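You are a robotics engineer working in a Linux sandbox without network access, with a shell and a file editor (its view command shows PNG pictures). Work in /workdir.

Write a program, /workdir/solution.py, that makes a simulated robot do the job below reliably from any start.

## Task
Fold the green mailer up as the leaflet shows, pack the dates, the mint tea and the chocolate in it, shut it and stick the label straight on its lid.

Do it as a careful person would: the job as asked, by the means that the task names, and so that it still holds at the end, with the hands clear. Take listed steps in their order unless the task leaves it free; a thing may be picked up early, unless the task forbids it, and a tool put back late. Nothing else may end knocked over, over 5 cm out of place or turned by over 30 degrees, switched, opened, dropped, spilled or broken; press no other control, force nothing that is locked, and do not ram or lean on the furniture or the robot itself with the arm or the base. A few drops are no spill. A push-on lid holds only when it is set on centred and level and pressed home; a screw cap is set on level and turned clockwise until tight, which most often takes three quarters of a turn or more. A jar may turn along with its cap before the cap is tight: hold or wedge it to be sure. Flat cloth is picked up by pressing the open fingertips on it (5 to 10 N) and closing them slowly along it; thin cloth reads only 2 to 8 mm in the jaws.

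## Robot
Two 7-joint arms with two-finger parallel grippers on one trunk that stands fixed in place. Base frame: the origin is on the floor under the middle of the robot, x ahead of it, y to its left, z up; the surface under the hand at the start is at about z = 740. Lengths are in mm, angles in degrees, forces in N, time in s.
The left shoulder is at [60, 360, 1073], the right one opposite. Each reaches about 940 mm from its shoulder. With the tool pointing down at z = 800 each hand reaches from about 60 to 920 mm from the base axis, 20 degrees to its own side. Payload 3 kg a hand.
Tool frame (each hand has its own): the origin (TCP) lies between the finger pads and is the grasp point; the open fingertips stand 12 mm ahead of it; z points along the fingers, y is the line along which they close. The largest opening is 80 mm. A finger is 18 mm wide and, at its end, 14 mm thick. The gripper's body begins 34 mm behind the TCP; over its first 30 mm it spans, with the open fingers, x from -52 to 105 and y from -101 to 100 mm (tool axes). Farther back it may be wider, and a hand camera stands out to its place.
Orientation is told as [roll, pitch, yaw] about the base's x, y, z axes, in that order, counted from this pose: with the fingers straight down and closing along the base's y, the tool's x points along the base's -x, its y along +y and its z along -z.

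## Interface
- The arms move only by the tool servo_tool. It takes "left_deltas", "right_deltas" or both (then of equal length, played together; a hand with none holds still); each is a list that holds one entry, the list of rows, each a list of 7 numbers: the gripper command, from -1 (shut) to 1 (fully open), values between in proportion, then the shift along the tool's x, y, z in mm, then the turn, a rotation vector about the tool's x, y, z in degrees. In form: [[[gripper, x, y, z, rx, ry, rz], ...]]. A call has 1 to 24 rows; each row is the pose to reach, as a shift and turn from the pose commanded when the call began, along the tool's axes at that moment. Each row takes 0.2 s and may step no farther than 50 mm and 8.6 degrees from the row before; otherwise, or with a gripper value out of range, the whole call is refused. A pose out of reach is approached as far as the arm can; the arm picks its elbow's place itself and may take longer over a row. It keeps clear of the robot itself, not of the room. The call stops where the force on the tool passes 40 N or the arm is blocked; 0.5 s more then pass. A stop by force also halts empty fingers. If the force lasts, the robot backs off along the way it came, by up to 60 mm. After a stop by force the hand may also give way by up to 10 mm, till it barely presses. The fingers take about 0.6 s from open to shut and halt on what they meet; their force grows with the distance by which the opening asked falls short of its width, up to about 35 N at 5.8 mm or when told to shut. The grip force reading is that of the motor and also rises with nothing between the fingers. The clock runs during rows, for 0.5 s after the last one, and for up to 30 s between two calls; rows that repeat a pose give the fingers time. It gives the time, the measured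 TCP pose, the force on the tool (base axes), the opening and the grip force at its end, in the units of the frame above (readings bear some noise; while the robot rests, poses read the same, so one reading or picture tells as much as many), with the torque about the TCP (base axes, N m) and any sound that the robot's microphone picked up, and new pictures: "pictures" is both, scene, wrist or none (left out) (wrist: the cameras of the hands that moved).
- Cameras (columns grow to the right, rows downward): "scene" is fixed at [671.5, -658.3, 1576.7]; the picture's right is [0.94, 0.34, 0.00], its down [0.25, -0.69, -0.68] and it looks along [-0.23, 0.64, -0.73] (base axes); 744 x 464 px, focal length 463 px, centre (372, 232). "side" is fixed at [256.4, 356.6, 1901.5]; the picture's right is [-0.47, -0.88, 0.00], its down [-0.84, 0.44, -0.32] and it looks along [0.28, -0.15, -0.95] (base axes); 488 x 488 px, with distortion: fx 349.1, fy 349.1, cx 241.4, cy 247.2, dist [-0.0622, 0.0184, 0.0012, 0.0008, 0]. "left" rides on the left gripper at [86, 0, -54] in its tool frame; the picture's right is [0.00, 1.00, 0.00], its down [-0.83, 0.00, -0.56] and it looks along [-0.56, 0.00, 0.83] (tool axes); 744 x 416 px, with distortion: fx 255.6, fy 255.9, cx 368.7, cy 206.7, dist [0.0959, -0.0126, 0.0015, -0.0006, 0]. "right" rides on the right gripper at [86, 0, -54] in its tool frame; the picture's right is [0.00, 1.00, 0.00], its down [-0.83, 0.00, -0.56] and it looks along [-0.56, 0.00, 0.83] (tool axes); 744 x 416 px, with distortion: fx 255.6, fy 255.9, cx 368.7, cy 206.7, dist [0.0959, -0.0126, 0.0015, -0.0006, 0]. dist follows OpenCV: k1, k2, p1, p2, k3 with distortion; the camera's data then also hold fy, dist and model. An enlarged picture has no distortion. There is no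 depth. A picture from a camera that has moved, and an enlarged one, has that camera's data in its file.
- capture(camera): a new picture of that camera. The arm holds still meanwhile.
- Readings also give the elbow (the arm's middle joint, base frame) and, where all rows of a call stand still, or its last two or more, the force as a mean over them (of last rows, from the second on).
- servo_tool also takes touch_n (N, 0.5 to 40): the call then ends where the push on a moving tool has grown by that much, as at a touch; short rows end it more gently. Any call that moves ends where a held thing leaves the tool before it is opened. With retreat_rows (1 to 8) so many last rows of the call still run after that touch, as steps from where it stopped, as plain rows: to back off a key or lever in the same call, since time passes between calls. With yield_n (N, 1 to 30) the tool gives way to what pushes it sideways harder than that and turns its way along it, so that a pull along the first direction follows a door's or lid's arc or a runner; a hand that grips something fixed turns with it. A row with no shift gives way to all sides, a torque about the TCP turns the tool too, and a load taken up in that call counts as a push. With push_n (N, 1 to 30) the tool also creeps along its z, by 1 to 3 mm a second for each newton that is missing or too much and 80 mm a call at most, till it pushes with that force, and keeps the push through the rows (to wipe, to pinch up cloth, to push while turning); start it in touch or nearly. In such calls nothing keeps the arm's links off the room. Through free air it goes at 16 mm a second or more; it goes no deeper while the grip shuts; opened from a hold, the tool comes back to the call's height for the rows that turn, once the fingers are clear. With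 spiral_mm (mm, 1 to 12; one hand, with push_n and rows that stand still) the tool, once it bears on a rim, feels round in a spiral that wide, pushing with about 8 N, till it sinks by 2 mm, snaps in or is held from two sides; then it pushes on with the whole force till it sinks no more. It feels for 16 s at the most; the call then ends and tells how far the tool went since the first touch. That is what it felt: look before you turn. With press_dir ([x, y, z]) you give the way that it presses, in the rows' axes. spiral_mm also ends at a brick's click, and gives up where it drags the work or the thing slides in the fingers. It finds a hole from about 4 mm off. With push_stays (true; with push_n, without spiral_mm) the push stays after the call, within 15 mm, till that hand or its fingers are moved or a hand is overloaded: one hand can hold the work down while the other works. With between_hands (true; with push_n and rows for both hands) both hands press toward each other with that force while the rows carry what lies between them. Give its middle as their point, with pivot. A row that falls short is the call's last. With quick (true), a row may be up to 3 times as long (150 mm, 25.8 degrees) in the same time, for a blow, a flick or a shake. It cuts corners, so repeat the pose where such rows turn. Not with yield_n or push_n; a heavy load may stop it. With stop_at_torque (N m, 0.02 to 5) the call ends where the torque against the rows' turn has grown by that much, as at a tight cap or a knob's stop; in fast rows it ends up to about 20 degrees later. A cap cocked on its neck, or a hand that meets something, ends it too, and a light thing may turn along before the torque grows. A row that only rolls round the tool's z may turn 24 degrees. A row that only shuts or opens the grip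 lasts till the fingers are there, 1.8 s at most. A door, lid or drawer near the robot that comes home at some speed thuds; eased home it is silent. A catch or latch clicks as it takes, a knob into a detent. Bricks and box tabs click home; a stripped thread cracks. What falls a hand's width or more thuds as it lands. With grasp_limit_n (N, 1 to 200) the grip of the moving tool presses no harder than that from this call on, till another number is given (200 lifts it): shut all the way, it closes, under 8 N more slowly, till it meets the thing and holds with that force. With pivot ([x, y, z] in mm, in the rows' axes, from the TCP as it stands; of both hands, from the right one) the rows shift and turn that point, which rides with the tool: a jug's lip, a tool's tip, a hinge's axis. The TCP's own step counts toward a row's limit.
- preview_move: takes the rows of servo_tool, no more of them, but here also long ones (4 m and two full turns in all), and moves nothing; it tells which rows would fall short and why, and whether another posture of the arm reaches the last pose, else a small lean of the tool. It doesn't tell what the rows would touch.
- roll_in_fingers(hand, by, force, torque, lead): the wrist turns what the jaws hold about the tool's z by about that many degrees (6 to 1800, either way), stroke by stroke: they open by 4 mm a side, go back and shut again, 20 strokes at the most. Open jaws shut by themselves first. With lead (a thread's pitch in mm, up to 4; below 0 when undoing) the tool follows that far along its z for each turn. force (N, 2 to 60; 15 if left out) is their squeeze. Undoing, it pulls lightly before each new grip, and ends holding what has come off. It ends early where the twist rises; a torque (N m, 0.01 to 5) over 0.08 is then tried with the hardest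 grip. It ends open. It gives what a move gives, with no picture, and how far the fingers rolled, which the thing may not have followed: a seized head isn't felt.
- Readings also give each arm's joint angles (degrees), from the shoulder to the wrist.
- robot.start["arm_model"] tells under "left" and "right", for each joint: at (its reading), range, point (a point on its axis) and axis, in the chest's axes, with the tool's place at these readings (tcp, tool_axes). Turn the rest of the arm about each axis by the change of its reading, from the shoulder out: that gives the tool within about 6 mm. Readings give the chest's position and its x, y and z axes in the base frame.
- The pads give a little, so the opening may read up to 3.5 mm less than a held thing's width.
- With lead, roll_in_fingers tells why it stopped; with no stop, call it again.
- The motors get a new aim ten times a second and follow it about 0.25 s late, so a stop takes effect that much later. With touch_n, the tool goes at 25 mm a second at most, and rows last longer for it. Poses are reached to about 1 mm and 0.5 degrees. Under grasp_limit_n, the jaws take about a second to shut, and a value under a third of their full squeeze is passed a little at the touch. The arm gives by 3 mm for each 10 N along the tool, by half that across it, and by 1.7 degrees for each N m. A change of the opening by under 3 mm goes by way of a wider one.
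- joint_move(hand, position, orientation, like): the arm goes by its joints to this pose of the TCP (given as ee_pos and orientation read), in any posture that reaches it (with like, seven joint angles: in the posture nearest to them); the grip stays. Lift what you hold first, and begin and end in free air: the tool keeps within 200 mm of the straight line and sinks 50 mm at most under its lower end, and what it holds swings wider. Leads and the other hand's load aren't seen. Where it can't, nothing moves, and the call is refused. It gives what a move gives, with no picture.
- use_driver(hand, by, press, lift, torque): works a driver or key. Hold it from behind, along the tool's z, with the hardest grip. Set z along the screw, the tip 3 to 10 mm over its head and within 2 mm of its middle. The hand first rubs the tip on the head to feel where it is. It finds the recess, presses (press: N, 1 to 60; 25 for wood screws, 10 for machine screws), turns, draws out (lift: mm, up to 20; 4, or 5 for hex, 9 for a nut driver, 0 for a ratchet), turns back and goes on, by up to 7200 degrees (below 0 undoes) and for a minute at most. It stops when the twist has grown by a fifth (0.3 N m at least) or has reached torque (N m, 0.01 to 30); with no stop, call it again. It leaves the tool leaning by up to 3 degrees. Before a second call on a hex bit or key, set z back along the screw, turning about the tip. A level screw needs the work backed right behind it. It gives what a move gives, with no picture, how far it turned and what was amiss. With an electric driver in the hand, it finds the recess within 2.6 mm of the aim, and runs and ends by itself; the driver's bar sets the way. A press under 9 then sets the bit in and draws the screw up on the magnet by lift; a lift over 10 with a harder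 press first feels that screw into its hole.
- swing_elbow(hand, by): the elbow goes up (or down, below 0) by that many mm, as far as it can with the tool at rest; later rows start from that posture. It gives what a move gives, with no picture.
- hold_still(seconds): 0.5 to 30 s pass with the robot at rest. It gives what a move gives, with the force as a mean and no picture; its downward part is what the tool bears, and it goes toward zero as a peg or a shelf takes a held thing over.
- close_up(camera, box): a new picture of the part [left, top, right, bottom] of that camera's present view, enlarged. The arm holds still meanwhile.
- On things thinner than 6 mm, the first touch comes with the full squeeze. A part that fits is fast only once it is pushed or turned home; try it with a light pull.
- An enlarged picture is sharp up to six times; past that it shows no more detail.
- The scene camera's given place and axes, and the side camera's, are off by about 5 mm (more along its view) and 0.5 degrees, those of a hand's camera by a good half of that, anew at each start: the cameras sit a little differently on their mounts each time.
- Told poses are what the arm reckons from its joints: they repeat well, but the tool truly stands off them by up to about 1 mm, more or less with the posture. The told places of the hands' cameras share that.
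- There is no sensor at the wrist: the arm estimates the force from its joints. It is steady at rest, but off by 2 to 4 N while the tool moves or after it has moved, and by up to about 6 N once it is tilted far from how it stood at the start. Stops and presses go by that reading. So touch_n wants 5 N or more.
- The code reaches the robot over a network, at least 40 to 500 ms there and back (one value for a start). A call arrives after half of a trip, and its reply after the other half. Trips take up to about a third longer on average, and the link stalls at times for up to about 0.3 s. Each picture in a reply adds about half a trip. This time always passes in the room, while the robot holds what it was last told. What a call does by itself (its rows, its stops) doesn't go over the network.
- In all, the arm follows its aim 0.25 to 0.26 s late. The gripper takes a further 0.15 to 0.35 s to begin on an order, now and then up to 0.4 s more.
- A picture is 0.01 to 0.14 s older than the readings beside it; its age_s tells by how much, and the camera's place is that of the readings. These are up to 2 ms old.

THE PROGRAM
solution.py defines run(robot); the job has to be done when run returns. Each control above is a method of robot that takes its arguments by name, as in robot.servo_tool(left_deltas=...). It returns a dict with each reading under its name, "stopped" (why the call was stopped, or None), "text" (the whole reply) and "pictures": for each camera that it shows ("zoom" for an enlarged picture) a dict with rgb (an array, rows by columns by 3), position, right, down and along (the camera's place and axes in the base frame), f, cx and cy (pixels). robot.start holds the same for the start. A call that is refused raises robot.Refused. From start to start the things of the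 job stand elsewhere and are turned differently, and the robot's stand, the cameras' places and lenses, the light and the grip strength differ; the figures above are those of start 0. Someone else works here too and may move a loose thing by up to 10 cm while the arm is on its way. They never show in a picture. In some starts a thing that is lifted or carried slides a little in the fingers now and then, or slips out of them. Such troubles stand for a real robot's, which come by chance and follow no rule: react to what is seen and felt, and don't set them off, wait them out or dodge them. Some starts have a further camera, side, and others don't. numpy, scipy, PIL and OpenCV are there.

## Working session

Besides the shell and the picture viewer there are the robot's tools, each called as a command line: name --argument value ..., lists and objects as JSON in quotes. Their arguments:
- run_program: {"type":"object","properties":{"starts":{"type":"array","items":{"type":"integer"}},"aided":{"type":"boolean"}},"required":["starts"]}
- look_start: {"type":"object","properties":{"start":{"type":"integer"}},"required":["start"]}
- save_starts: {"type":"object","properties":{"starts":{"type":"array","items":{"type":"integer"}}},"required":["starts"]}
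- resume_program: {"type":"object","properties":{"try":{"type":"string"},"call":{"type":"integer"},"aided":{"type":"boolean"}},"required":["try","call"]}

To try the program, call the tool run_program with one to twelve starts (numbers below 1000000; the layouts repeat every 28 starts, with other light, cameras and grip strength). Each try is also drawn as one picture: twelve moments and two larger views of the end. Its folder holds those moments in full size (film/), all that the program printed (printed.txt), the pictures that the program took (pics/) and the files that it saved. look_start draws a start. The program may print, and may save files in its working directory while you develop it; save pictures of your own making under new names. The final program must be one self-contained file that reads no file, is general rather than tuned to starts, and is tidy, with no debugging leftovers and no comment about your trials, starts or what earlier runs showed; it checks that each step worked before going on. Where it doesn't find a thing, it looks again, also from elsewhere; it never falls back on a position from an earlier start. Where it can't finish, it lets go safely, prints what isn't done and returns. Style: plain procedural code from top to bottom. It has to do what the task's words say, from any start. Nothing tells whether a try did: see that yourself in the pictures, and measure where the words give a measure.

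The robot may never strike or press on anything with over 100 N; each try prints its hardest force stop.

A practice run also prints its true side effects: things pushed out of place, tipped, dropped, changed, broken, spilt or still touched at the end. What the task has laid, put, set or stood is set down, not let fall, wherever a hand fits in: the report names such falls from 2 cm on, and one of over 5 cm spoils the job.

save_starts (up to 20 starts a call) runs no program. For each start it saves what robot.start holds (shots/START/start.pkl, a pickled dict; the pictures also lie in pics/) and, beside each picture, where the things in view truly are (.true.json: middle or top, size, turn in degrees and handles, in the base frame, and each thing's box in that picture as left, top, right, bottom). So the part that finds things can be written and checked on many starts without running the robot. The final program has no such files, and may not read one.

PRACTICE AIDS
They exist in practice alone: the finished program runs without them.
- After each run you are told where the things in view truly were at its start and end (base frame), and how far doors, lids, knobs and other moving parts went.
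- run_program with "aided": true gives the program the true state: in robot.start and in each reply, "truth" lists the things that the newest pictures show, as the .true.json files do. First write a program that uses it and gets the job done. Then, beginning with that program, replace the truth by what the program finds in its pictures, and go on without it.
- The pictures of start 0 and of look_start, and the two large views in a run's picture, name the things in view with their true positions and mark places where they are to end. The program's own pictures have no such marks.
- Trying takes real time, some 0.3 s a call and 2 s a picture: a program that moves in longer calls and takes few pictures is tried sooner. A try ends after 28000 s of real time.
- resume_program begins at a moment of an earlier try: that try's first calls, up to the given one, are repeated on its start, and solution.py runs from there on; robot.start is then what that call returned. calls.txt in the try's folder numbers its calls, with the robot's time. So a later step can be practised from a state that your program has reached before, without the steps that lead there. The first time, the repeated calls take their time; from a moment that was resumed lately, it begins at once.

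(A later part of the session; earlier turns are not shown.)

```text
truly, parts that move: green mailer left inner wall turns from 90 (shut) to 0 (open) degrees: 0 at the start, -0.1 to 110.3 on the way, 92.9 at the end; green mailer left wall top turns from 90 (shut) to 0 (open) degrees: 0 at the start, -0.6 to 90.9 on the way, 86.5 at the end; green mailer left back ear turns from 90 (shut) to 0 (open) degrees: 0 at the start, -27.5 to 147.7 on the way, 89.5 at the end; green mailer left outer wall turns from 90 (shut) to 0 (open) degrees: -0 at the start, -0 to 90.4 on the way, 89.6 at the end; green mailer left lid wing turns from 90 (shut) to 0 (open) degrees: 0 at the start, -10.2 to 162.5 on the way, 95.5 at the end; green mailer right back ear turns from 90 (shut) to 0 (open) degrees: 0 at the start, -27.5 to 149 on the way, 89.5 at the end; green mailer right outer wall turns from 90 (shut) to 0 (open) degrees: -0 at the start, -0 to 90.4 on the way, 89.6 at the end; green mailer right wall top turns from 90 (shut) to 0 (open) degrees: 0 at the start, 0 to 93.1 on the way, 89.4 at the end

start 6: the program ran to its end; ended at 1010 s after 474 calls; force stops 0; side effects: none; picture: runs/072_start6/film.png
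truly, at the start (base frame, mm): green mailer middle [390.0, 9.0, 741.0], turned -77.0 degrees; dates middle [599.0, 433.0, 757.0], turned -7.0 degrees; green mailer inside top [394.0, 10.0, 743.0], turned -77.0 degrees; mint tea middle [589.0, 349.0, 757.0], turned -7.0 degrees; chocolate middle [579.0, 265.0, 757.0], turned -7.0 degrees; label middle [490.0, -306.0, 815.0], turned -82.0 degrees; beige work board middle [589.0, 349.0, 744.0], turned -7.0 degrees; green mailer left lid wing middle [533.0, 164.0, 741.0], turned to 0.0 degrees (shut 90.0, open 0.0); green mailer left inner wall middle [342.0, 222.0, 741.0], turned to 0.0 degrees (shut 90.0, open 0.0); green mailer left back ear middle [447.0, 148.0, 741.0], turned to 0.0 degrees (shut 90.0, open 0.0); green mailer left wall top middle [350.0, 184.0, 741.0], turned to 0.0 degrees (shut 90.0, open 0.0); green mailer right outer wall middle [422.0, -127.0, 741.0], turned to -0.0 degrees (shut 90.0, open 0.0); green mailer left outer wall middle [359.0, 146.0, 741.0], turned to -0.0 degrees (shut 90.0, open 0.0); green mailer back wall middle [476.0, 29.0, 741.0], turned to -0.0 degrees (shut 90.0, open 0.0); green mailer right back ear middle [502.0, -91.0, 741.0], turned to 0.0 degrees (shut 90.0, open 0.0); green mailer front wall middle [305.0, -10.0, 741.0], turned to -0.0 degrees (shut 90.0, open 0.0)
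truly, at the end (base frame, mm): green mailer middle [387.0, 0.0, 741.0], turned -80.0 degrees; green mailer inside top [391.0, 0.0, 743.0], turned -80.0 degrees; chocolate middle [394.0, 2.0, 783.0], turned -80.0 degrees; label middle [388.0, -18.0, 814.0], turned -81.0 degrees; green mailer left wall top middle [370.0, 98.0, 815.0], turned to 83.3 degrees (shut 90.0, open 0.0); label feeder middle [538.0, -299.0, 777.0], turned -82.0 degrees; green mailer left outer wall middle [369.0, 102.0, 778.0], turned to 89.6 degrees (shut 90.0, open 0.0); green mailer left back ear middle [398.0, 103.0, 777.0], turned to 89.5 degrees (shut 90.0, open 0.0); green mailer left lid wing middle [376.0, 88.0, 786.0], turned to 96.3 degrees (shut 90.0, open 0.0); green mailer left inner wall middle [371.0, 95.0, 780.0], turned to 96.1 degrees (shut 90.0, open 0.0); green mailer left front ear middle [338.0, 93.0, 778.0], turned to 89.4 degrees (shut 90.0, open 0.0); green mailer lid middle [389.0, 0.0, 812.0], turned to 92.8 degrees (shut 90.0, open 0.0); green mailer right wall top middle [404.0, -99.0, 814.0], turned to 93.6 degrees (shut 90.0, open 0.0); green mailer back wall middle [438.0, 8.0, 778.0], turned to 89.8 degrees (shut 90.0, open 0.0); green mailer right outer wall middle [404.0, -102.0, 778.0], turned to 89.6 degrees (shut 90.0, open 0.0); green mailer tuck flap middle [339.0, -9.0, 777.0], turned to 86.6 degrees (shut 90.0, open 0.0)
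truly, parts that move: green mailer left lid wing turns from 90 (shut) to 0 (open) degrees: 0 at the start, -2 to 163.7 on the way, 96.3 at the end; green mailer left inner wall turns from 90 (shut) to 0 (open) degrees: 0 at the start, -0.1 to 110 on the way, 96.1 at the end; green mailer left back ear turns from 90 (shut) to 0 (open) degrees: 0 at the start, -27.8 to 144 on the way, 89.5 at the end; green mailer left wall top turns from 90 (shut) to 0 (open) degrees: 0 at the start, -0.7 to 91.6 on the way, 83.3 at the end; green mailer right outer wall turns from 90 (shut) to 0 (open) degrees: -0 at the start, -0 to 90.4 on the way, 89.6 at the end; green mailer left outer wall turns from 90 (shut) to 0 (open) degrees: -0 at the start, -0.2 to 90.3 on the way, 89.6 at the end; green mailer back wall turns from 90 (shut) to 0 (open) degrees: -0 at the start, -0 to 148 on the way, 89.8 at the end; green mailer right back ear turns from 90 (shut) to 0 (open) degrees: 0 at the start, -27.8 to 149.2 on the way, 89.8 at the end

start 18: the program ran to its end; ended at 1021 s after 452 calls; force stops 0; side effects: none; picture: runs/072_start18/film.png
truly, at the start (base frame, mm): green mailer middle [475.0, 122.0, 741.0], turned -63.0 degrees; dates middle [484.0, 504.0, 757.0], turned 66.0 degrees; green mailer inside top [479.0, 124.0, 743.0], turned -63.0 degrees; mint tea middle [562.0, 469.0, 757.0], turned 66.0 degrees; chocolate middle [639.0, 434.0, 757.0], turned 66.0 degrees; label middle [528.0, -293.0, 815.0], turned -127.0 degrees; green mailer right back ear middle [608.0, 53.0, 741.0], turned to 0.0 degrees (shut 90.0, open 0.0); green mailer right outer wall middle [539.0, -2.0, 741.0], turned to -0.0 degrees (shut 90.0, open 0.0); green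 mailer right wall top middle [558.0, -38.0, 741.0], turned to 0.0 degrees (shut 90.0, open 0.0); green mailer left inner wall middle [374.0, 316.0, 741.0], turned to 0.0 degrees (shut 90.0, open 0.0); green mailer right lid wing middle [684.0, 96.0, 741.0], turned to 0.0 degrees (shut 90.0, open 0.0); green mailer right inner wall middle [576.0, -72.0, 741.0], turned to 0.0 degrees (shut 90.0, open 0.0); green mailer left wall top middle [392.0, 282.0, 741.0], turned to -0.0 degrees (shut 90.0, open 0.0); green mailer back wall middle [553.0, 163.0, 741.0], turned to -0.0 degrees (shut 90.0, open 0.0); green mailer left outer wall middle [411.0, 247.0, 741.0], turned to -0.0 degrees (shut 90.0, open 0.0); green mailer right front ear middle [455.0, -27.0, 741.0], turned to -0.0 degrees (shut 90.0, open 0.0)
truly, at the end (base frame, mm): green mailer middle [456.0, 142.0, 741.0], turned -96.0 degrees; green mailer inside top [460.0, 141.0, 743.0], turned -96.0 degrees; mint tea middle [461.0, 142.0, 767.0], turned -96.0 degrees; chocolate middle [461.0, 140.0, 783.0], turned -97.0 degrees; label middle [455.0, 123.0, 814.0], turned -97.0 degrees; green mailer left wall top middle [467.0, 241.0, 815.0], turned to 86.6 degrees (shut 90.0, open 0.0); green mailer left outer wall middle [467.0, 245.0, 778.0], turned to 89.6 degrees (shut 90.0, open 0.0); green mailer left front ear middle [436.0, 245.0, 778.0], turned to 89.4 degrees (shut 90.0, open 0.0); green mailer left lid wing middle [470.0, 230.0, 786.0], turned to 95.5 degrees (shut 90.0, open 0.0); green mailer left inner wall middle [466.0, 238.0, 779.0], turned to 92.8 degrees (shut 90.0, open 0.0); green mailer left back ear middle [495.0, 238.0, 777.0], turned to 89.5 degrees (shut 90.0, open 0.0); green mailer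 right wall top middle [445.0, 42.0, 815.0], turned to 88.2 degrees (shut 90.0, open 0.0); green mailer lid middle [458.0, 141.0, 812.0], turned to 93.3 degrees (shut 90.0, open 0.0); beige work board middle [562.0, 469.0, 744.0], turned 66.0 degrees; green mailer right outer wall middle [445.0, 39.0, 778.0], turned to 89.6 degrees (shut 90.0, open 0.0); green mailer right front ear middle [415.0, 45.0, 778.0], turned to 89.4 degrees (shut 90.0, open 0.0)
truly, parts that move: green mailer right back ear turns from 90 (shut) to 0 (open) degrees: 0 at the start, -27.8 to 146.2 on the way, 89.4 at the end; green mailer right outer wall turns from 90 (shut) to 0 (open) degrees: -0 at the start, -0 to 90.4 on the way, 89.6 at the end; green mailer right wall top turns from 90 (shut) to 0 (open) degrees: 0 at the start, 0 to 95.7 on the way, 88.2 at the end; green mailer left inner wall turns from 90 (shut) to 0 (open) degrees: 0 at the start, -0.1 to 110.4 on the way, 92.8 at the end; green mailer right lid wing turns from 90 (shut) to 0 (open) degrees: 0 at the start, 0 to 159.5 on the way, 93.5 at the end; green mailer right inner wall turns from 90 (shut) to 0 (open) degrees: 0 at the start, 0 to 110.8 on the way, 91.2 at the end; green mailer left wall top turns from 90 (shut) to 0 (open) degrees: -0 at the start, -0.6 to 90.4 on the way, 86.6 at the end; green mailer back wall turns from 90 (shut) to 0 (open) degrees: -0 at the start, -0 to 148.2 on the way, 89.4 at the end

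start 7: the program ran to its end; ended at 1178 s after 571 calls; force stops 3, the hardest at 57 N; side effects: none; picture: runs/072_start7/film.png
truly, at the start (base frame, mm): green mailer middle [523.0, -4.0, 741.0], turned -116.0 degrees; dates middle [614.0, 397.0, 757.0], turned -113.0 degrees; green mailer inside top [527.0, -6.0, 743.0], turned -116.0 degrees; mint tea middle [535.0, 429.0, 757.0], turned -113.0 degrees; chocolate middle [457.0, 462.0, 757.0], turned -113.0 degrees; label middle [538.0, -263.0, 815.0], turned -115.0 degrees; beige work board middle [535.0, 429.0, 744.0], turned -113.0 degrees; green mailer right outer wall middle [461.0, -130.0, 741.0], turned to -0.0 degrees (shut 90.0, open 0.0); green mailer right front ear middle [391.0, -76.0, 741.0], turned to -0.0 degrees (shut 90.0, open 0.0); green mailer front wall middle [445.0, 35.0, 741.0], turned to 0.0 degrees (shut 90.0, open 0.0); green mailer right back ear middle [547.0, -152.0, 741.0], turned to 0.0 degrees (shut 90.0, open 0.0); green mailer right wall top middle [444.0, -165.0, 741.0], turned to 0.0 degrees (shut 90.0, open 0.0); green mailer back wall middle [602.0, -43.0, 741.0], turned to -0.0 degrees (shut 90.0, open 0.0); green mailer right inner wall middle [427.0, -200.0, 741.0], turned to 0.0 degrees (shut 90.0, open 0.0); green mailer left front ear middle [500.0, 144.0, 741.0], turned to -0.0 degrees (shut 90.0, open 0.0); green mailer right lid wing middle [626.0, -187.0, 741.0], turned to 0.0 degrees (shut 90.0, open 0.0)
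truly, at the end (base frame, mm): green mailer middle [479.0, -24.0, 741.0], turned -78.0 degrees; dates middle [480.0, -15.0, 751.0], turned -77.0 degrees; green mailer inside top [483.0, -23.0, 743.0], turned -78.0 degrees; mint tea middle [482.0, -19.0, 767.0], turned 103.0 degrees; chocolate middle [482.0, -18.0, 783.0], turned 102.0 degrees; label middle [538.0, -263.0, 815.0], turned -115.0 degrees; green mailer left wall top middle [450.0, 117.0, 806.0], turned to 39.8 degrees (shut 90.0, open 0.0); green mailer right lid wing middle [537.0, -103.0, 866.0], turned to 95.4 degrees (shut 90.0, open 0.0); green mailer left lid wing middle [501.0, 73.0, 866.0], turned to 93.8 degrees (shut 90.0, open 0.0); green mailer left inner wall middle [457.0, 82.0, 817.0], turned to 71.5 degrees (shut 90.0, open 0.0); green mailer right wall top middle [500.0, -122.0, 815.0], turned to 87.3 degrees (shut 90.0, open 0.0); green mailer left outer wall middle [454.0, 98.0, 772.0], turned to 56.4 degrees (shut 90.0, open 0.0); green mailer right outer wall middle [500.0, -125.0, 778.0], turned to 89.6 degrees (shut 90.0, open 0.0); label feeder middle [581.0, -283.0, 777.0], turned -115.0 degrees; green mailer right front ear middle [470.0, -128.0, 777.0], turned to 89.4 degrees (shut 90.0, open 0.0); green mailer left front ear middle [429.0, 70.0, 777.0], turned to 85.5 degrees (shut 90.0, open 0.0)
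truly, parts that move: green mailer right outer wall turns from 90 (shut) to 0 (open) degrees: -0 at the start, -0 to 90.3 on the way, 89.6 at the end; green mailer right front ear turns from 90 (shut) to 0 (open) degrees: -0 at the start, -15 to 146.8 on the way, 89.4 at the end; green mailer front wall turns from 90 (shut) to 0 (open) degrees: 0 at the start, 0 to 143.6 on the way, 88.1 at the end; green mailer right back ear turns from 90 (shut) to 0 (open) degrees: 0 at the start, -27.8 to 148.2 on the way, 90 at the end; green mailer right wall top turns from 90 (shut) to 0 (open) degrees: 0 at the start, 0 to 91.3 on the way, 87.3 at the end; green mailer back wall turns from 90 (shut) to 0 (open) degrees: -0 at the start, -0 to 148 on the way, 82.3 at the end; green mailer right inner wall turns from 90 (shut) to 0 (open) degrees: 0 at the start, 0 to 109.9 on the way, 91.8 at the end; green mailer left front ear turns from 90 (shut) to 0 (open) degrees: -0 at the start, -15 to 146 on the way, 85.5 at the end

start 12: the program ran to its end; ended at 657 s after 297 calls; force stops 0; side effects: none; picture: runs/072_start12/film.png
truly, at the start (base frame, mm): green mailer middle [566.0, -14.0, 741.0], turned -96.0 degrees; dates middle [754.0, 376.0, 757.0], turned -1.0 degrees; green mailer inside top [570.0, -14.0, 743.0], turned -96.0 degrees; mint tea middle [753.0, 291.0, 757.0], turned -1.0 degrees; chocolate middle [752.0, 206.0, 757.0], turned -1.0 degrees; label middle [609.0, -347.0, 815.0], turned -120.0 degrees; green mailer right outer wall middle [552.0, -153.0, 741.0], turned to -0.0 degrees (shut 90.0, open 0.0); green mailer right wall top middle [548.0, -193.0, 741.0], turned to 0.0 degrees (shut 90.0, open 0.0); green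 mailer right front ear middle [467.0, -127.0, 741.0], turned to -0.0 degrees (shut 90.0, open 0.0); green mailer right back ear middle [640.0, -145.0, 741.0], turned to 0.0 degrees (shut 90.0, open 0.0); green mailer right inner wall middle [544.0, -232.0, 741.0], turned to 0.0 degrees (shut 90.0, open 0.0); green mailer front wall middle [479.0, -5.0, 741.0], turned to -0.0 degrees (shut 90.0, open 0.0); green mailer back wall middle [654.0, -23.0, 741.0], turned to -0.0 degrees (shut 90.0, open 0.0); green mailer right lid wing middle [726.0, -150.0, 741.0], turned to 0.0 degrees (shut 90.0, open 0.0); green mailer lid middle [740.0, -32.0, 741.0], turned to -0.0 degrees (shut 90.0, open 0.0); label feeder middle [651.0, -371.0, 777.0], turned -120.0 degrees
truly, at the end (base frame, mm): green mailer middle [533.0, 36.0, 741.0], turned -89.0 degrees; dates middle [754.0, 376.0, 757.0], turned -1.0 degrees; green mailer inside top [537.0, 36.0, 743.0], turned -89.0 degrees; mint tea middle [753.0, 291.0, 757.0], turned -1.0 degrees; chocolate middle [752.0, 206.0, 757.0], turned -1.0 degrees; label middle [609.0, -347.0, 815.0], turned -120.0 degrees; green mailer left inner wall middle [532.0, 161.0, 826.0], turned to 84.6 degrees (shut 90.0, open 0.0); green mailer right lid wing middle [592.0, -82.0, 863.0], turned to 2.9 degrees (shut 90.0, open 0.0); green mailer left lid wing middle [590.0, 155.0, 863.0], turned to 1.4 degrees (shut 90.0, open 0.0); green mailer left wall top middle [531.0, 187.0, 801.0], turned to 6.4 degrees (shut 90.0, open 0.0); green mailer right front ear middle [478.0, -87.0, 776.0], turned to -0.7 degrees (shut 90.0, open 0.0); green mailer left outer wall middle [532.0, 162.0, 770.0], turned to 51.1 degrees (shut 90.0, open 0.0); green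 mailer right inner wall middle [535.0, -183.0, 743.0], turned to 0.2 degrees (shut 90.0, open 0.0); green mailer left front ear middle [499.0, 137.0, 779.0], turned to 85.1 degrees (shut 90.0, open 0.0); green mailer right wall top middle [535.0, -144.0, 742.0], turned to 0.3 degrees (shut 90.0, open 0.0); green mailer right back ear middle [592.0, -86.0, 776.0], turned to -9.7 degrees (shut 90.0, open 0.0)
truly, parts that move: green mailer right outer wall turns from 90 (shut) to 0 (open) degrees: -0 at the start, -0 to 2.1 on the way, 0.5 at the end; green mailer right wall top turns from 90 (shut) to 0 (open) degrees: 0 at the start, 0 to 0.5 on the way, 0.3 at the end; green mailer right front ear turns from 90 (shut) to 0 (open) degrees: -0 at the start, -14.5 to -0 on the way, -0.7 at the end; green mailer right back ear turns from 90 (shut) to 0 (open) degrees: 0 at the start, -27.8 to 0 on the way, -9.7 at the end; green mailer right inner wall turns from 90 (shut) to 0 (open) degrees: 0 at the start, 0 to 0.3 on the way, 0.2 at the end; green mailer front wall turns from 90 (shut) to 0 (open) degrees: -0 at the start, -0 to 143.4 on the way, 82.7 at the end; green mailer back wall turns from 90 (shut) to 0 (open) degrees: -0 at the start, -0 to 148.1 on the way, 85.8 at the end; green mailer right lid wing turns from 90 (shut) to 0 (open) degrees: 0 at the start, 0 to 15.6 on the way, 2.9 at the end

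start 1: the program ran to its end; ended at 1042 s after 522 calls; force stops 4, the hardest at 49 N; side effects: none; picture: runs/072_start1/film.png
truly, at the start (base frame, mm): green mailer middle [430.0, 51.0, 741.0], turned -73.0 degrees; dates middle [588.0, 315.0, 757.0], turned -164.0 degrees; green mailer inside top [433.0, 52.0, 743.0], turned -73.0 degrees; mint tea middle [565.0, 397.0, 757.0], turned -164.0 degrees; chocolate middle [541.0, 478.0, 757.0], turned -164.0 degrees; label middle [448.0, -333.0, 815.0], turned -82.0 degrees; green mailer right outer wall middle [471.0, -83.0, 741.0], turned to -0.0 degrees (shut 90.0, open 0.0); green mailer right back ear middle [548.0, -41.0, 741.0], turned to 0.0 degrees (shut 90.0, open 0.0); green mailer right wall top middle [483.0, -121.0, 741.0], turned to 0.0 degrees (shut 90.0, open 0.0); green mailer right front ear middle [383.0, -92.0, 741.0], turned to -0.0 degrees (shut 90.0, open 0.0); green mailer right inner wall middle [494.0, -158.0, 741.0], turned to 0.0 degrees (shut 90.0, open 0.0); green mailer back wall middle [514.0, 77.0, 741.0], turned to -0.0 degrees (shut 90.0, open 0.0); green mailer right lid wing middle [630.0, -11.0, 741.0], turned to 0.0 degrees (shut 90.0, open 0.0); green mailer front wall middle [346.0, 25.0, 741.0], turned to -0.0 degrees (shut 90.0, open 0.0); green mailer left inner wall middle [365.0, 260.0, 741.0], turned to 0.0 degrees (shut 90.0, open 0.0); green mailer lid middle [596.0, 103.0, 741.0], turned to -0.0 degrees (shut 90.0, open 0.0)
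truly, at the end (base frame, mm): green mailer middle [646.0, 179.0, 741.0], turned -74.0 degrees; dates middle [595.0, 322.0, 757.0], turned -165.0 degrees; green mailer inside top [650.0, 180.0, 743.0], turned -74.0 degrees; mint tea middle [565.0, 397.0, 757.0], turned -164.0 degrees; chocolate middle [541.0, 479.0, 757.0], turned -164.0 degrees; label middle [448.0, -333.0, 815.0], turned -82.0 degrees; green mailer left wall top middle [619.0, 275.0, 815.0], turned to 86.4 degrees (shut 90.0, open 0.0); green mailer left front ear middle [590.0, 267.0, 778.0], turned to 89.4 degrees (shut 90.0, open 0.0); green mailer left lid wing middle [651.0, 273.0, 861.0], turned to 94.4 degrees (shut 90.0, open 0.0); green mailer tuck flap middle [671.0, 186.0, 932.0], turned to 51.7 degrees (shut 90.0, open 0.0); green mailer front wall middle [595.0, 164.0, 778.0], turned to 87.1 degrees (shut 90.0, open 0.0); green mailer left inner wall middle [620.0, 271.0, 779.0], turned to 93.0 degrees (shut 90.0, open 0.0); green mailer left outer wall middle [618.0, 278.0, 778.0], turned to 89.6 degrees (shut 90.0, open 0.0); label feeder middle [496.0, -327.0, 777.0], turned -82.0 degrees; green mailer left back ear middle [651.0, 284.0, 779.0], turned to 89.4 degrees (shut 90.0, open 0.0); green mailer lid middle [701.0, 194.0, 864.0], turned to 11.4 degrees (shut 90.0, open 0.0)
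truly, parts that move: green mailer right outer wall turns from 90 (shut) to 0 (open) degrees: -0 at the start, -0 to 90.4 on the way, 89.6 at the end; green mailer right back ear turns from 90 (shut) to 0 (open) degrees: 0 at the start, -27.8 to 145.8 on the way, 89.4 at the end; green mailer right wall top turns from 90 (shut) to 0 (open) degrees: 0 at the start, 0 to 89.9 on the way, 87 at the end; green mailer right front ear turns from 90 (shut) to 0 (open) degrees: -0 at the start, -18.3 to 149 on the way, 89.4 at the end; green mailer right inner wall turns from 90 (shut) to 0 (open) degrees: 0 at the start, 0 to 109.9 on the way, 92.4 at the end; green mailer back wall turns from 90 (shut) to 0 (open) degrees: -0 at the start, -0 to 148.1 on the way, 83 at the end; green mailer right lid wing turns from 90 (shut) to 0 (open) degrees: 0 at the start, 0 to 162 on the way, 94.1 at the end; green mailer front wall turns from 90 (shut) to 0 (open) degrees: -0 at the start, -0 to 144.7 on the way, 87.1 at the end

start 3: the program ran to its end; ended at 1087 s after 508 calls; force stops 0; side effects: none; picture: runs/072_start3/film.png
truly, at the start (base frame, mm): green mailer middle [530.0, 12.0, 741.0], turned -78.0 degrees; dates middle [496.0, 490.0, 757.0], turned 23.0 degrees; green mailer inside top [534.0, 13.0, 743.0], turned -78.0 degrees; mint tea middle [529.0, 412.0, 757.0], turned 23.0 degrees; chocolate middle [561.0, 333.0, 757.0], turned 23.0 degrees; label middle [590.0, -355.0, 815.0], turned -106.0 degrees; beige work board middle [529.0, 412.0, 744.0], turned 23.0 degrees; green mailer right outer wall middle [560.0, -125.0, 741.0], turned to -0.0 degrees (shut 90.0, open 0.0); green mailer right wall top middle [568.0, -164.0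, 741.0], turned to 0.0 degrees (shut 90.0, open 0.0); green mailer left inner wall middle [484.0, 226.0, 741.0], turned to 0.0 degrees (shut 90.0, open 0.0); green mailer right inner wall middle [577.0, -202.0, 741.0], turned to 0.0 degrees (shut 90.0, open 0.0); green mailer right back ear middle [641.0, -90.0, 741.0], turned to 0.0 degrees (shut 90.0, open 0.0); green mailer right front ear middle [472.0, -126.0, 741.0], turned to -0.0 degrees (shut 90.0, open 0.0); green mailer left wall top middle [492.0, 188.0, 741.0], turned to 0.0 degrees (shut 90.0, open 0.0); green mailer back wall middle [617.0, 31.0, 741.0], turned to -0.0 degrees (shut 90.0, open 0.0); green mailer front wall middle [445.0, -7.0, 741.0], turned to -0.0 degrees (shut 90.0, open 0.0)
truly, at the end (base frame, mm): green mailer middle [491.0, -8.0, 741.0], turned -80.0 degrees; dates middle [495.0, -5.0, 751.0], turned -80.0 degrees; green mailer inside top [495.0, -8.0, 743.0], turned -80.0 degrees; mint tea middle [494.0, -8.0, 767.0], turned -80.0 degrees; chocolate middle [495.0, -9.0, 783.0], turned -79.0 degrees; label middle [493.0, -26.0, 814.0], turned -79.0 degrees; green mailer left wall top middle [473.0, 90.0, 815.0], turned to 86.2 degrees (shut 90.0, open 0.0); green mailer left outer wall middle [472.0, 93.0, 778.0], turned to 89.6 degrees (shut 90.0, open 0.0); green mailer left front ear middle [440.0, 84.0, 779.0], turned to 89.4 degrees (shut 90.0, open 0.0); green mailer left lid wing middle [478.0, 80.0, 786.0], turned to 94.9 degrees (shut 90.0, open 0.0); green mailer left inner wall middle [473.0, 86.0, 779.0], turned to 93.2 degrees (shut 90.0, open 0.0); green mailer left back ear middle [501.0, 95.0, 776.0], turned to 89.5 degrees (shut 90.0, open 0.0); label feeder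 middle [636.0, -368.0, 777.0], turned -106.0 degrees; green mailer lid middle [492.0, -8.0, 812.0], turned to 92.5 degrees (shut 90.0, open 0.0); green mailer right wall top middle [509.0, -107.0, 815.0], turned to 88.2 degrees (shut 90.0, open 0.0); green mailer right outer wall middle [509.0, -110.0, 778.0], turned to 89.6 degrees (shut 90.0, open 0.0)
truly, parts that move: green mailer right outer wall turns from 90 (shut) to 0 (open) degrees: -0 at the start, -0 to 90.3 on the way, 89.6 at the end; green mailer right wall top turns from 90 (shut) to 0 (open) degrees: 0 at the start, 0 to 90.2 on the way, 88.2 at the end; green mailer left inner wall turns from 90 (shut) to 0 (open) degrees: 0 at the start, -0.1 to 118.8 on the way, 93.2 at the end; green mailer right inner wall turns from 90 (shut) to 0 (open) degrees: 0 at the start, 0 to 109.9 on the way, 91.3 at the end; green mailer right back ear turns from 90 (shut) to 0 (open) degrees: 0 at the start, -27.8 to 148.9 on the way, 89.5 at the end; green mailer right front ear turns from 90 (shut) to 0 (open) degrees: -0 at the start, -17.4 to 149.3 on the way, 89.4 at the end; green mailer left wall top turns from 90 (shut) to 0 (open) degrees: 0 at the start, -0.6 to 94.8 on the way, 86.2 at the end; green mailer back wall turns from 90 (shut) to 0 (open) degrees: -0 at the start, -0 to 148 on the way, 90.2 at the end

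start 9: the program ran to its end; ended at 1199 s after 510 calls; force stops 2, the hardest at 40 N; side effects: none; picture: runs/072_start9/film.png
truly, at the start (base frame, mm): green mailer middle [439.0, -92.0, 741.0], turned -70.0 degrees; dates middle [527.0, 272.0, 757.0], turned 162.0 degrees; green mailer inside top [443.0, -91.0, 743.0], turned -70.0 degrees; mint tea middle [554.0, 352.0, 757.0], turned 162.0 degrees; chocolate middle [581.0, 433.0, 757.0], turned 162.0 degrees; label middle [450.0, -420.0, 815.0], turned -84.0 degrees; green mailer right lid wing middle [643.0, -146.0, 741.0], turned to 0.0 degrees (shut 90.0, open 0.0); green mailer right back ear middle [562.0, -179.0, 741.0], turned to 0.0 degrees (shut 90.0, open 0.0); beige work board middle [554.0, 352.0, 744.0], turned 162.0 degrees; green mailer lid middle [604.0, -33.0, 741.0], turned to -0.0 degrees (shut 90.0, open 0.0); leaflet middle [796.0, 314.0, 873.0], turned -91.0 degrees; green mailer back wall middle [522.0, -62.0, 741.0], turned to -0.0 degrees (shut 90.0, open 0.0); green mailer right outer wall middle [487.0, -224.0, 741.0], turned to -0.0 degrees (shut 90.0, open 0.0); green mailer right wall top middle [500.0, -262.0, 741.0], turned to 0.0 degrees (shut 90.0, open 0.0); green mailer right inner wall middle [513.0, -298.0, 741.0], turned to 0.0 degrees (shut 90.0, open 0.0); green mailer tuck flap middle [682.0, -6.0, 741.0], turned to -0.0 degrees (shut 90.0, open 0.0)
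truly, at the end (base frame, mm): green mailer middle [443.0, -49.0, 741.0], turned -85.0 degrees; dates middle [446.0, -46.0, 751.0], turned 95.0 degrees; green mailer inside top [447.0, -49.0, 743.0], turned -85.0 degrees; mint tea middle [447.0, -50.0, 767.0], turned 95.0 degrees; chocolate middle [447.0, -50.0, 783.0], turned 95.0 degrees; label middle [448.0, -70.0, 814.0], turned -85.0 degrees; green mailer left wall top middle [434.0, 50.0, 815.0], turned to 87.0 degrees (shut 90.0, open 0.0); label feeder middle [498.0, -414.0, 777.0], turned -84.0 degrees; green mailer left outer wall middle [434.0, 54.0, 778.0], turned to 89.6 degrees (shut 90.0, open 0.0); green mailer left front ear middle [402.0, 47.0, 779.0], turned to 89.4 degrees (shut 90.0, open 0.0); green mailer left inner wall middle [435.0, 47.0, 779.0], turned to 92.4 degrees (shut 90.0, open 0.0); green mailer left lid wing middle [441.0, 40.0, 786.0], turned to 95.5 degrees (shut 90.0, open 0.0); green mailer left back ear middle [464.0, 53.0, 777.0], turned to 89.4 degrees (shut 90.0, open 0.0); green mailer right wall top middle [452.0, -149.0, 815.0], turned to 88.9 degrees (shut 90.0, open 0.0); green mailer lid middle [446.0, -49.0, 812.0], turned to 93.8 degrees (shut 90.0, open 0.0); green mailer right outer wall middle [452.0, -153.0, 778.0], turned to 89.6 degrees (shut 90.0, open 0.0)
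truly, parts that move: green mailer right lid wing turns from 90 (shut) to 0 (open) degrees: 0 at the start, 0 to 163.3 on the way, 95.7 at the end; green mailer right back ear turns from 90 (shut) to 0 (open) degrees: 0 at the start, -27.6 to 148.2 on the way, 89.4 at the end; green mailer lid turns from 90 (shut) to 0 (open) degrees: -0 at the start, -92.2 to 93.8 on the way, 93.8 at the end; green mailer back wall turns from 90 (shut) to 0 (open) degrees: -0 at the start, -0 to 147.7 on the way, 88.8 at the end; green mailer right outer wall turns from 90 (shut) to 0 (open) degrees: -0 at the start, -0 to 90.5 on the way, 89.6 at the end; green mailer right wall top turns from 90 (shut) to 0 (open) degrees: 0 at the start, 0 to 91.5 on the way, 88.9 at the end; green mailer right inner wall turns from 90 (shut) to 0 (open) degrees: 0 at the start, 0 to 111.4 on the way, 90.6 at the end; green mailer tuck flap turns from 90 (shut) to 0 (open) degrees: -0 at the start, -0 to 99 on the way, 85.4 at the end
```

```bash
cd /workdir && ls && wc -l src/*
```

```text
K060.pkl
chk.py
dev.py
ed.py
exp
last.sh
lay.py
ld.py
lg.py
lg.sh
lib0.py
mk.py
mock.py
model.py
pics
runs
sc.py
ser.py
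shots
show.sh
solution.py
src
start0
summ.py
t_flat.py
t_g.py
t_lab.py
t_look.py
t_mock.py
t_plan.py
t_seat.py
t_sur.py
tf.py
tr.py
vz.py
x
  237 src/10_base.py
  234 src/20_vision.py
  165 src/30_find.py
   91 src/40_room.py
  130 src/50_hold.py
  264 src/60_fold.py
  224 src/70_lid.py
   84 src/80_label.py
   70 src/90_run.py
 1499 total
```

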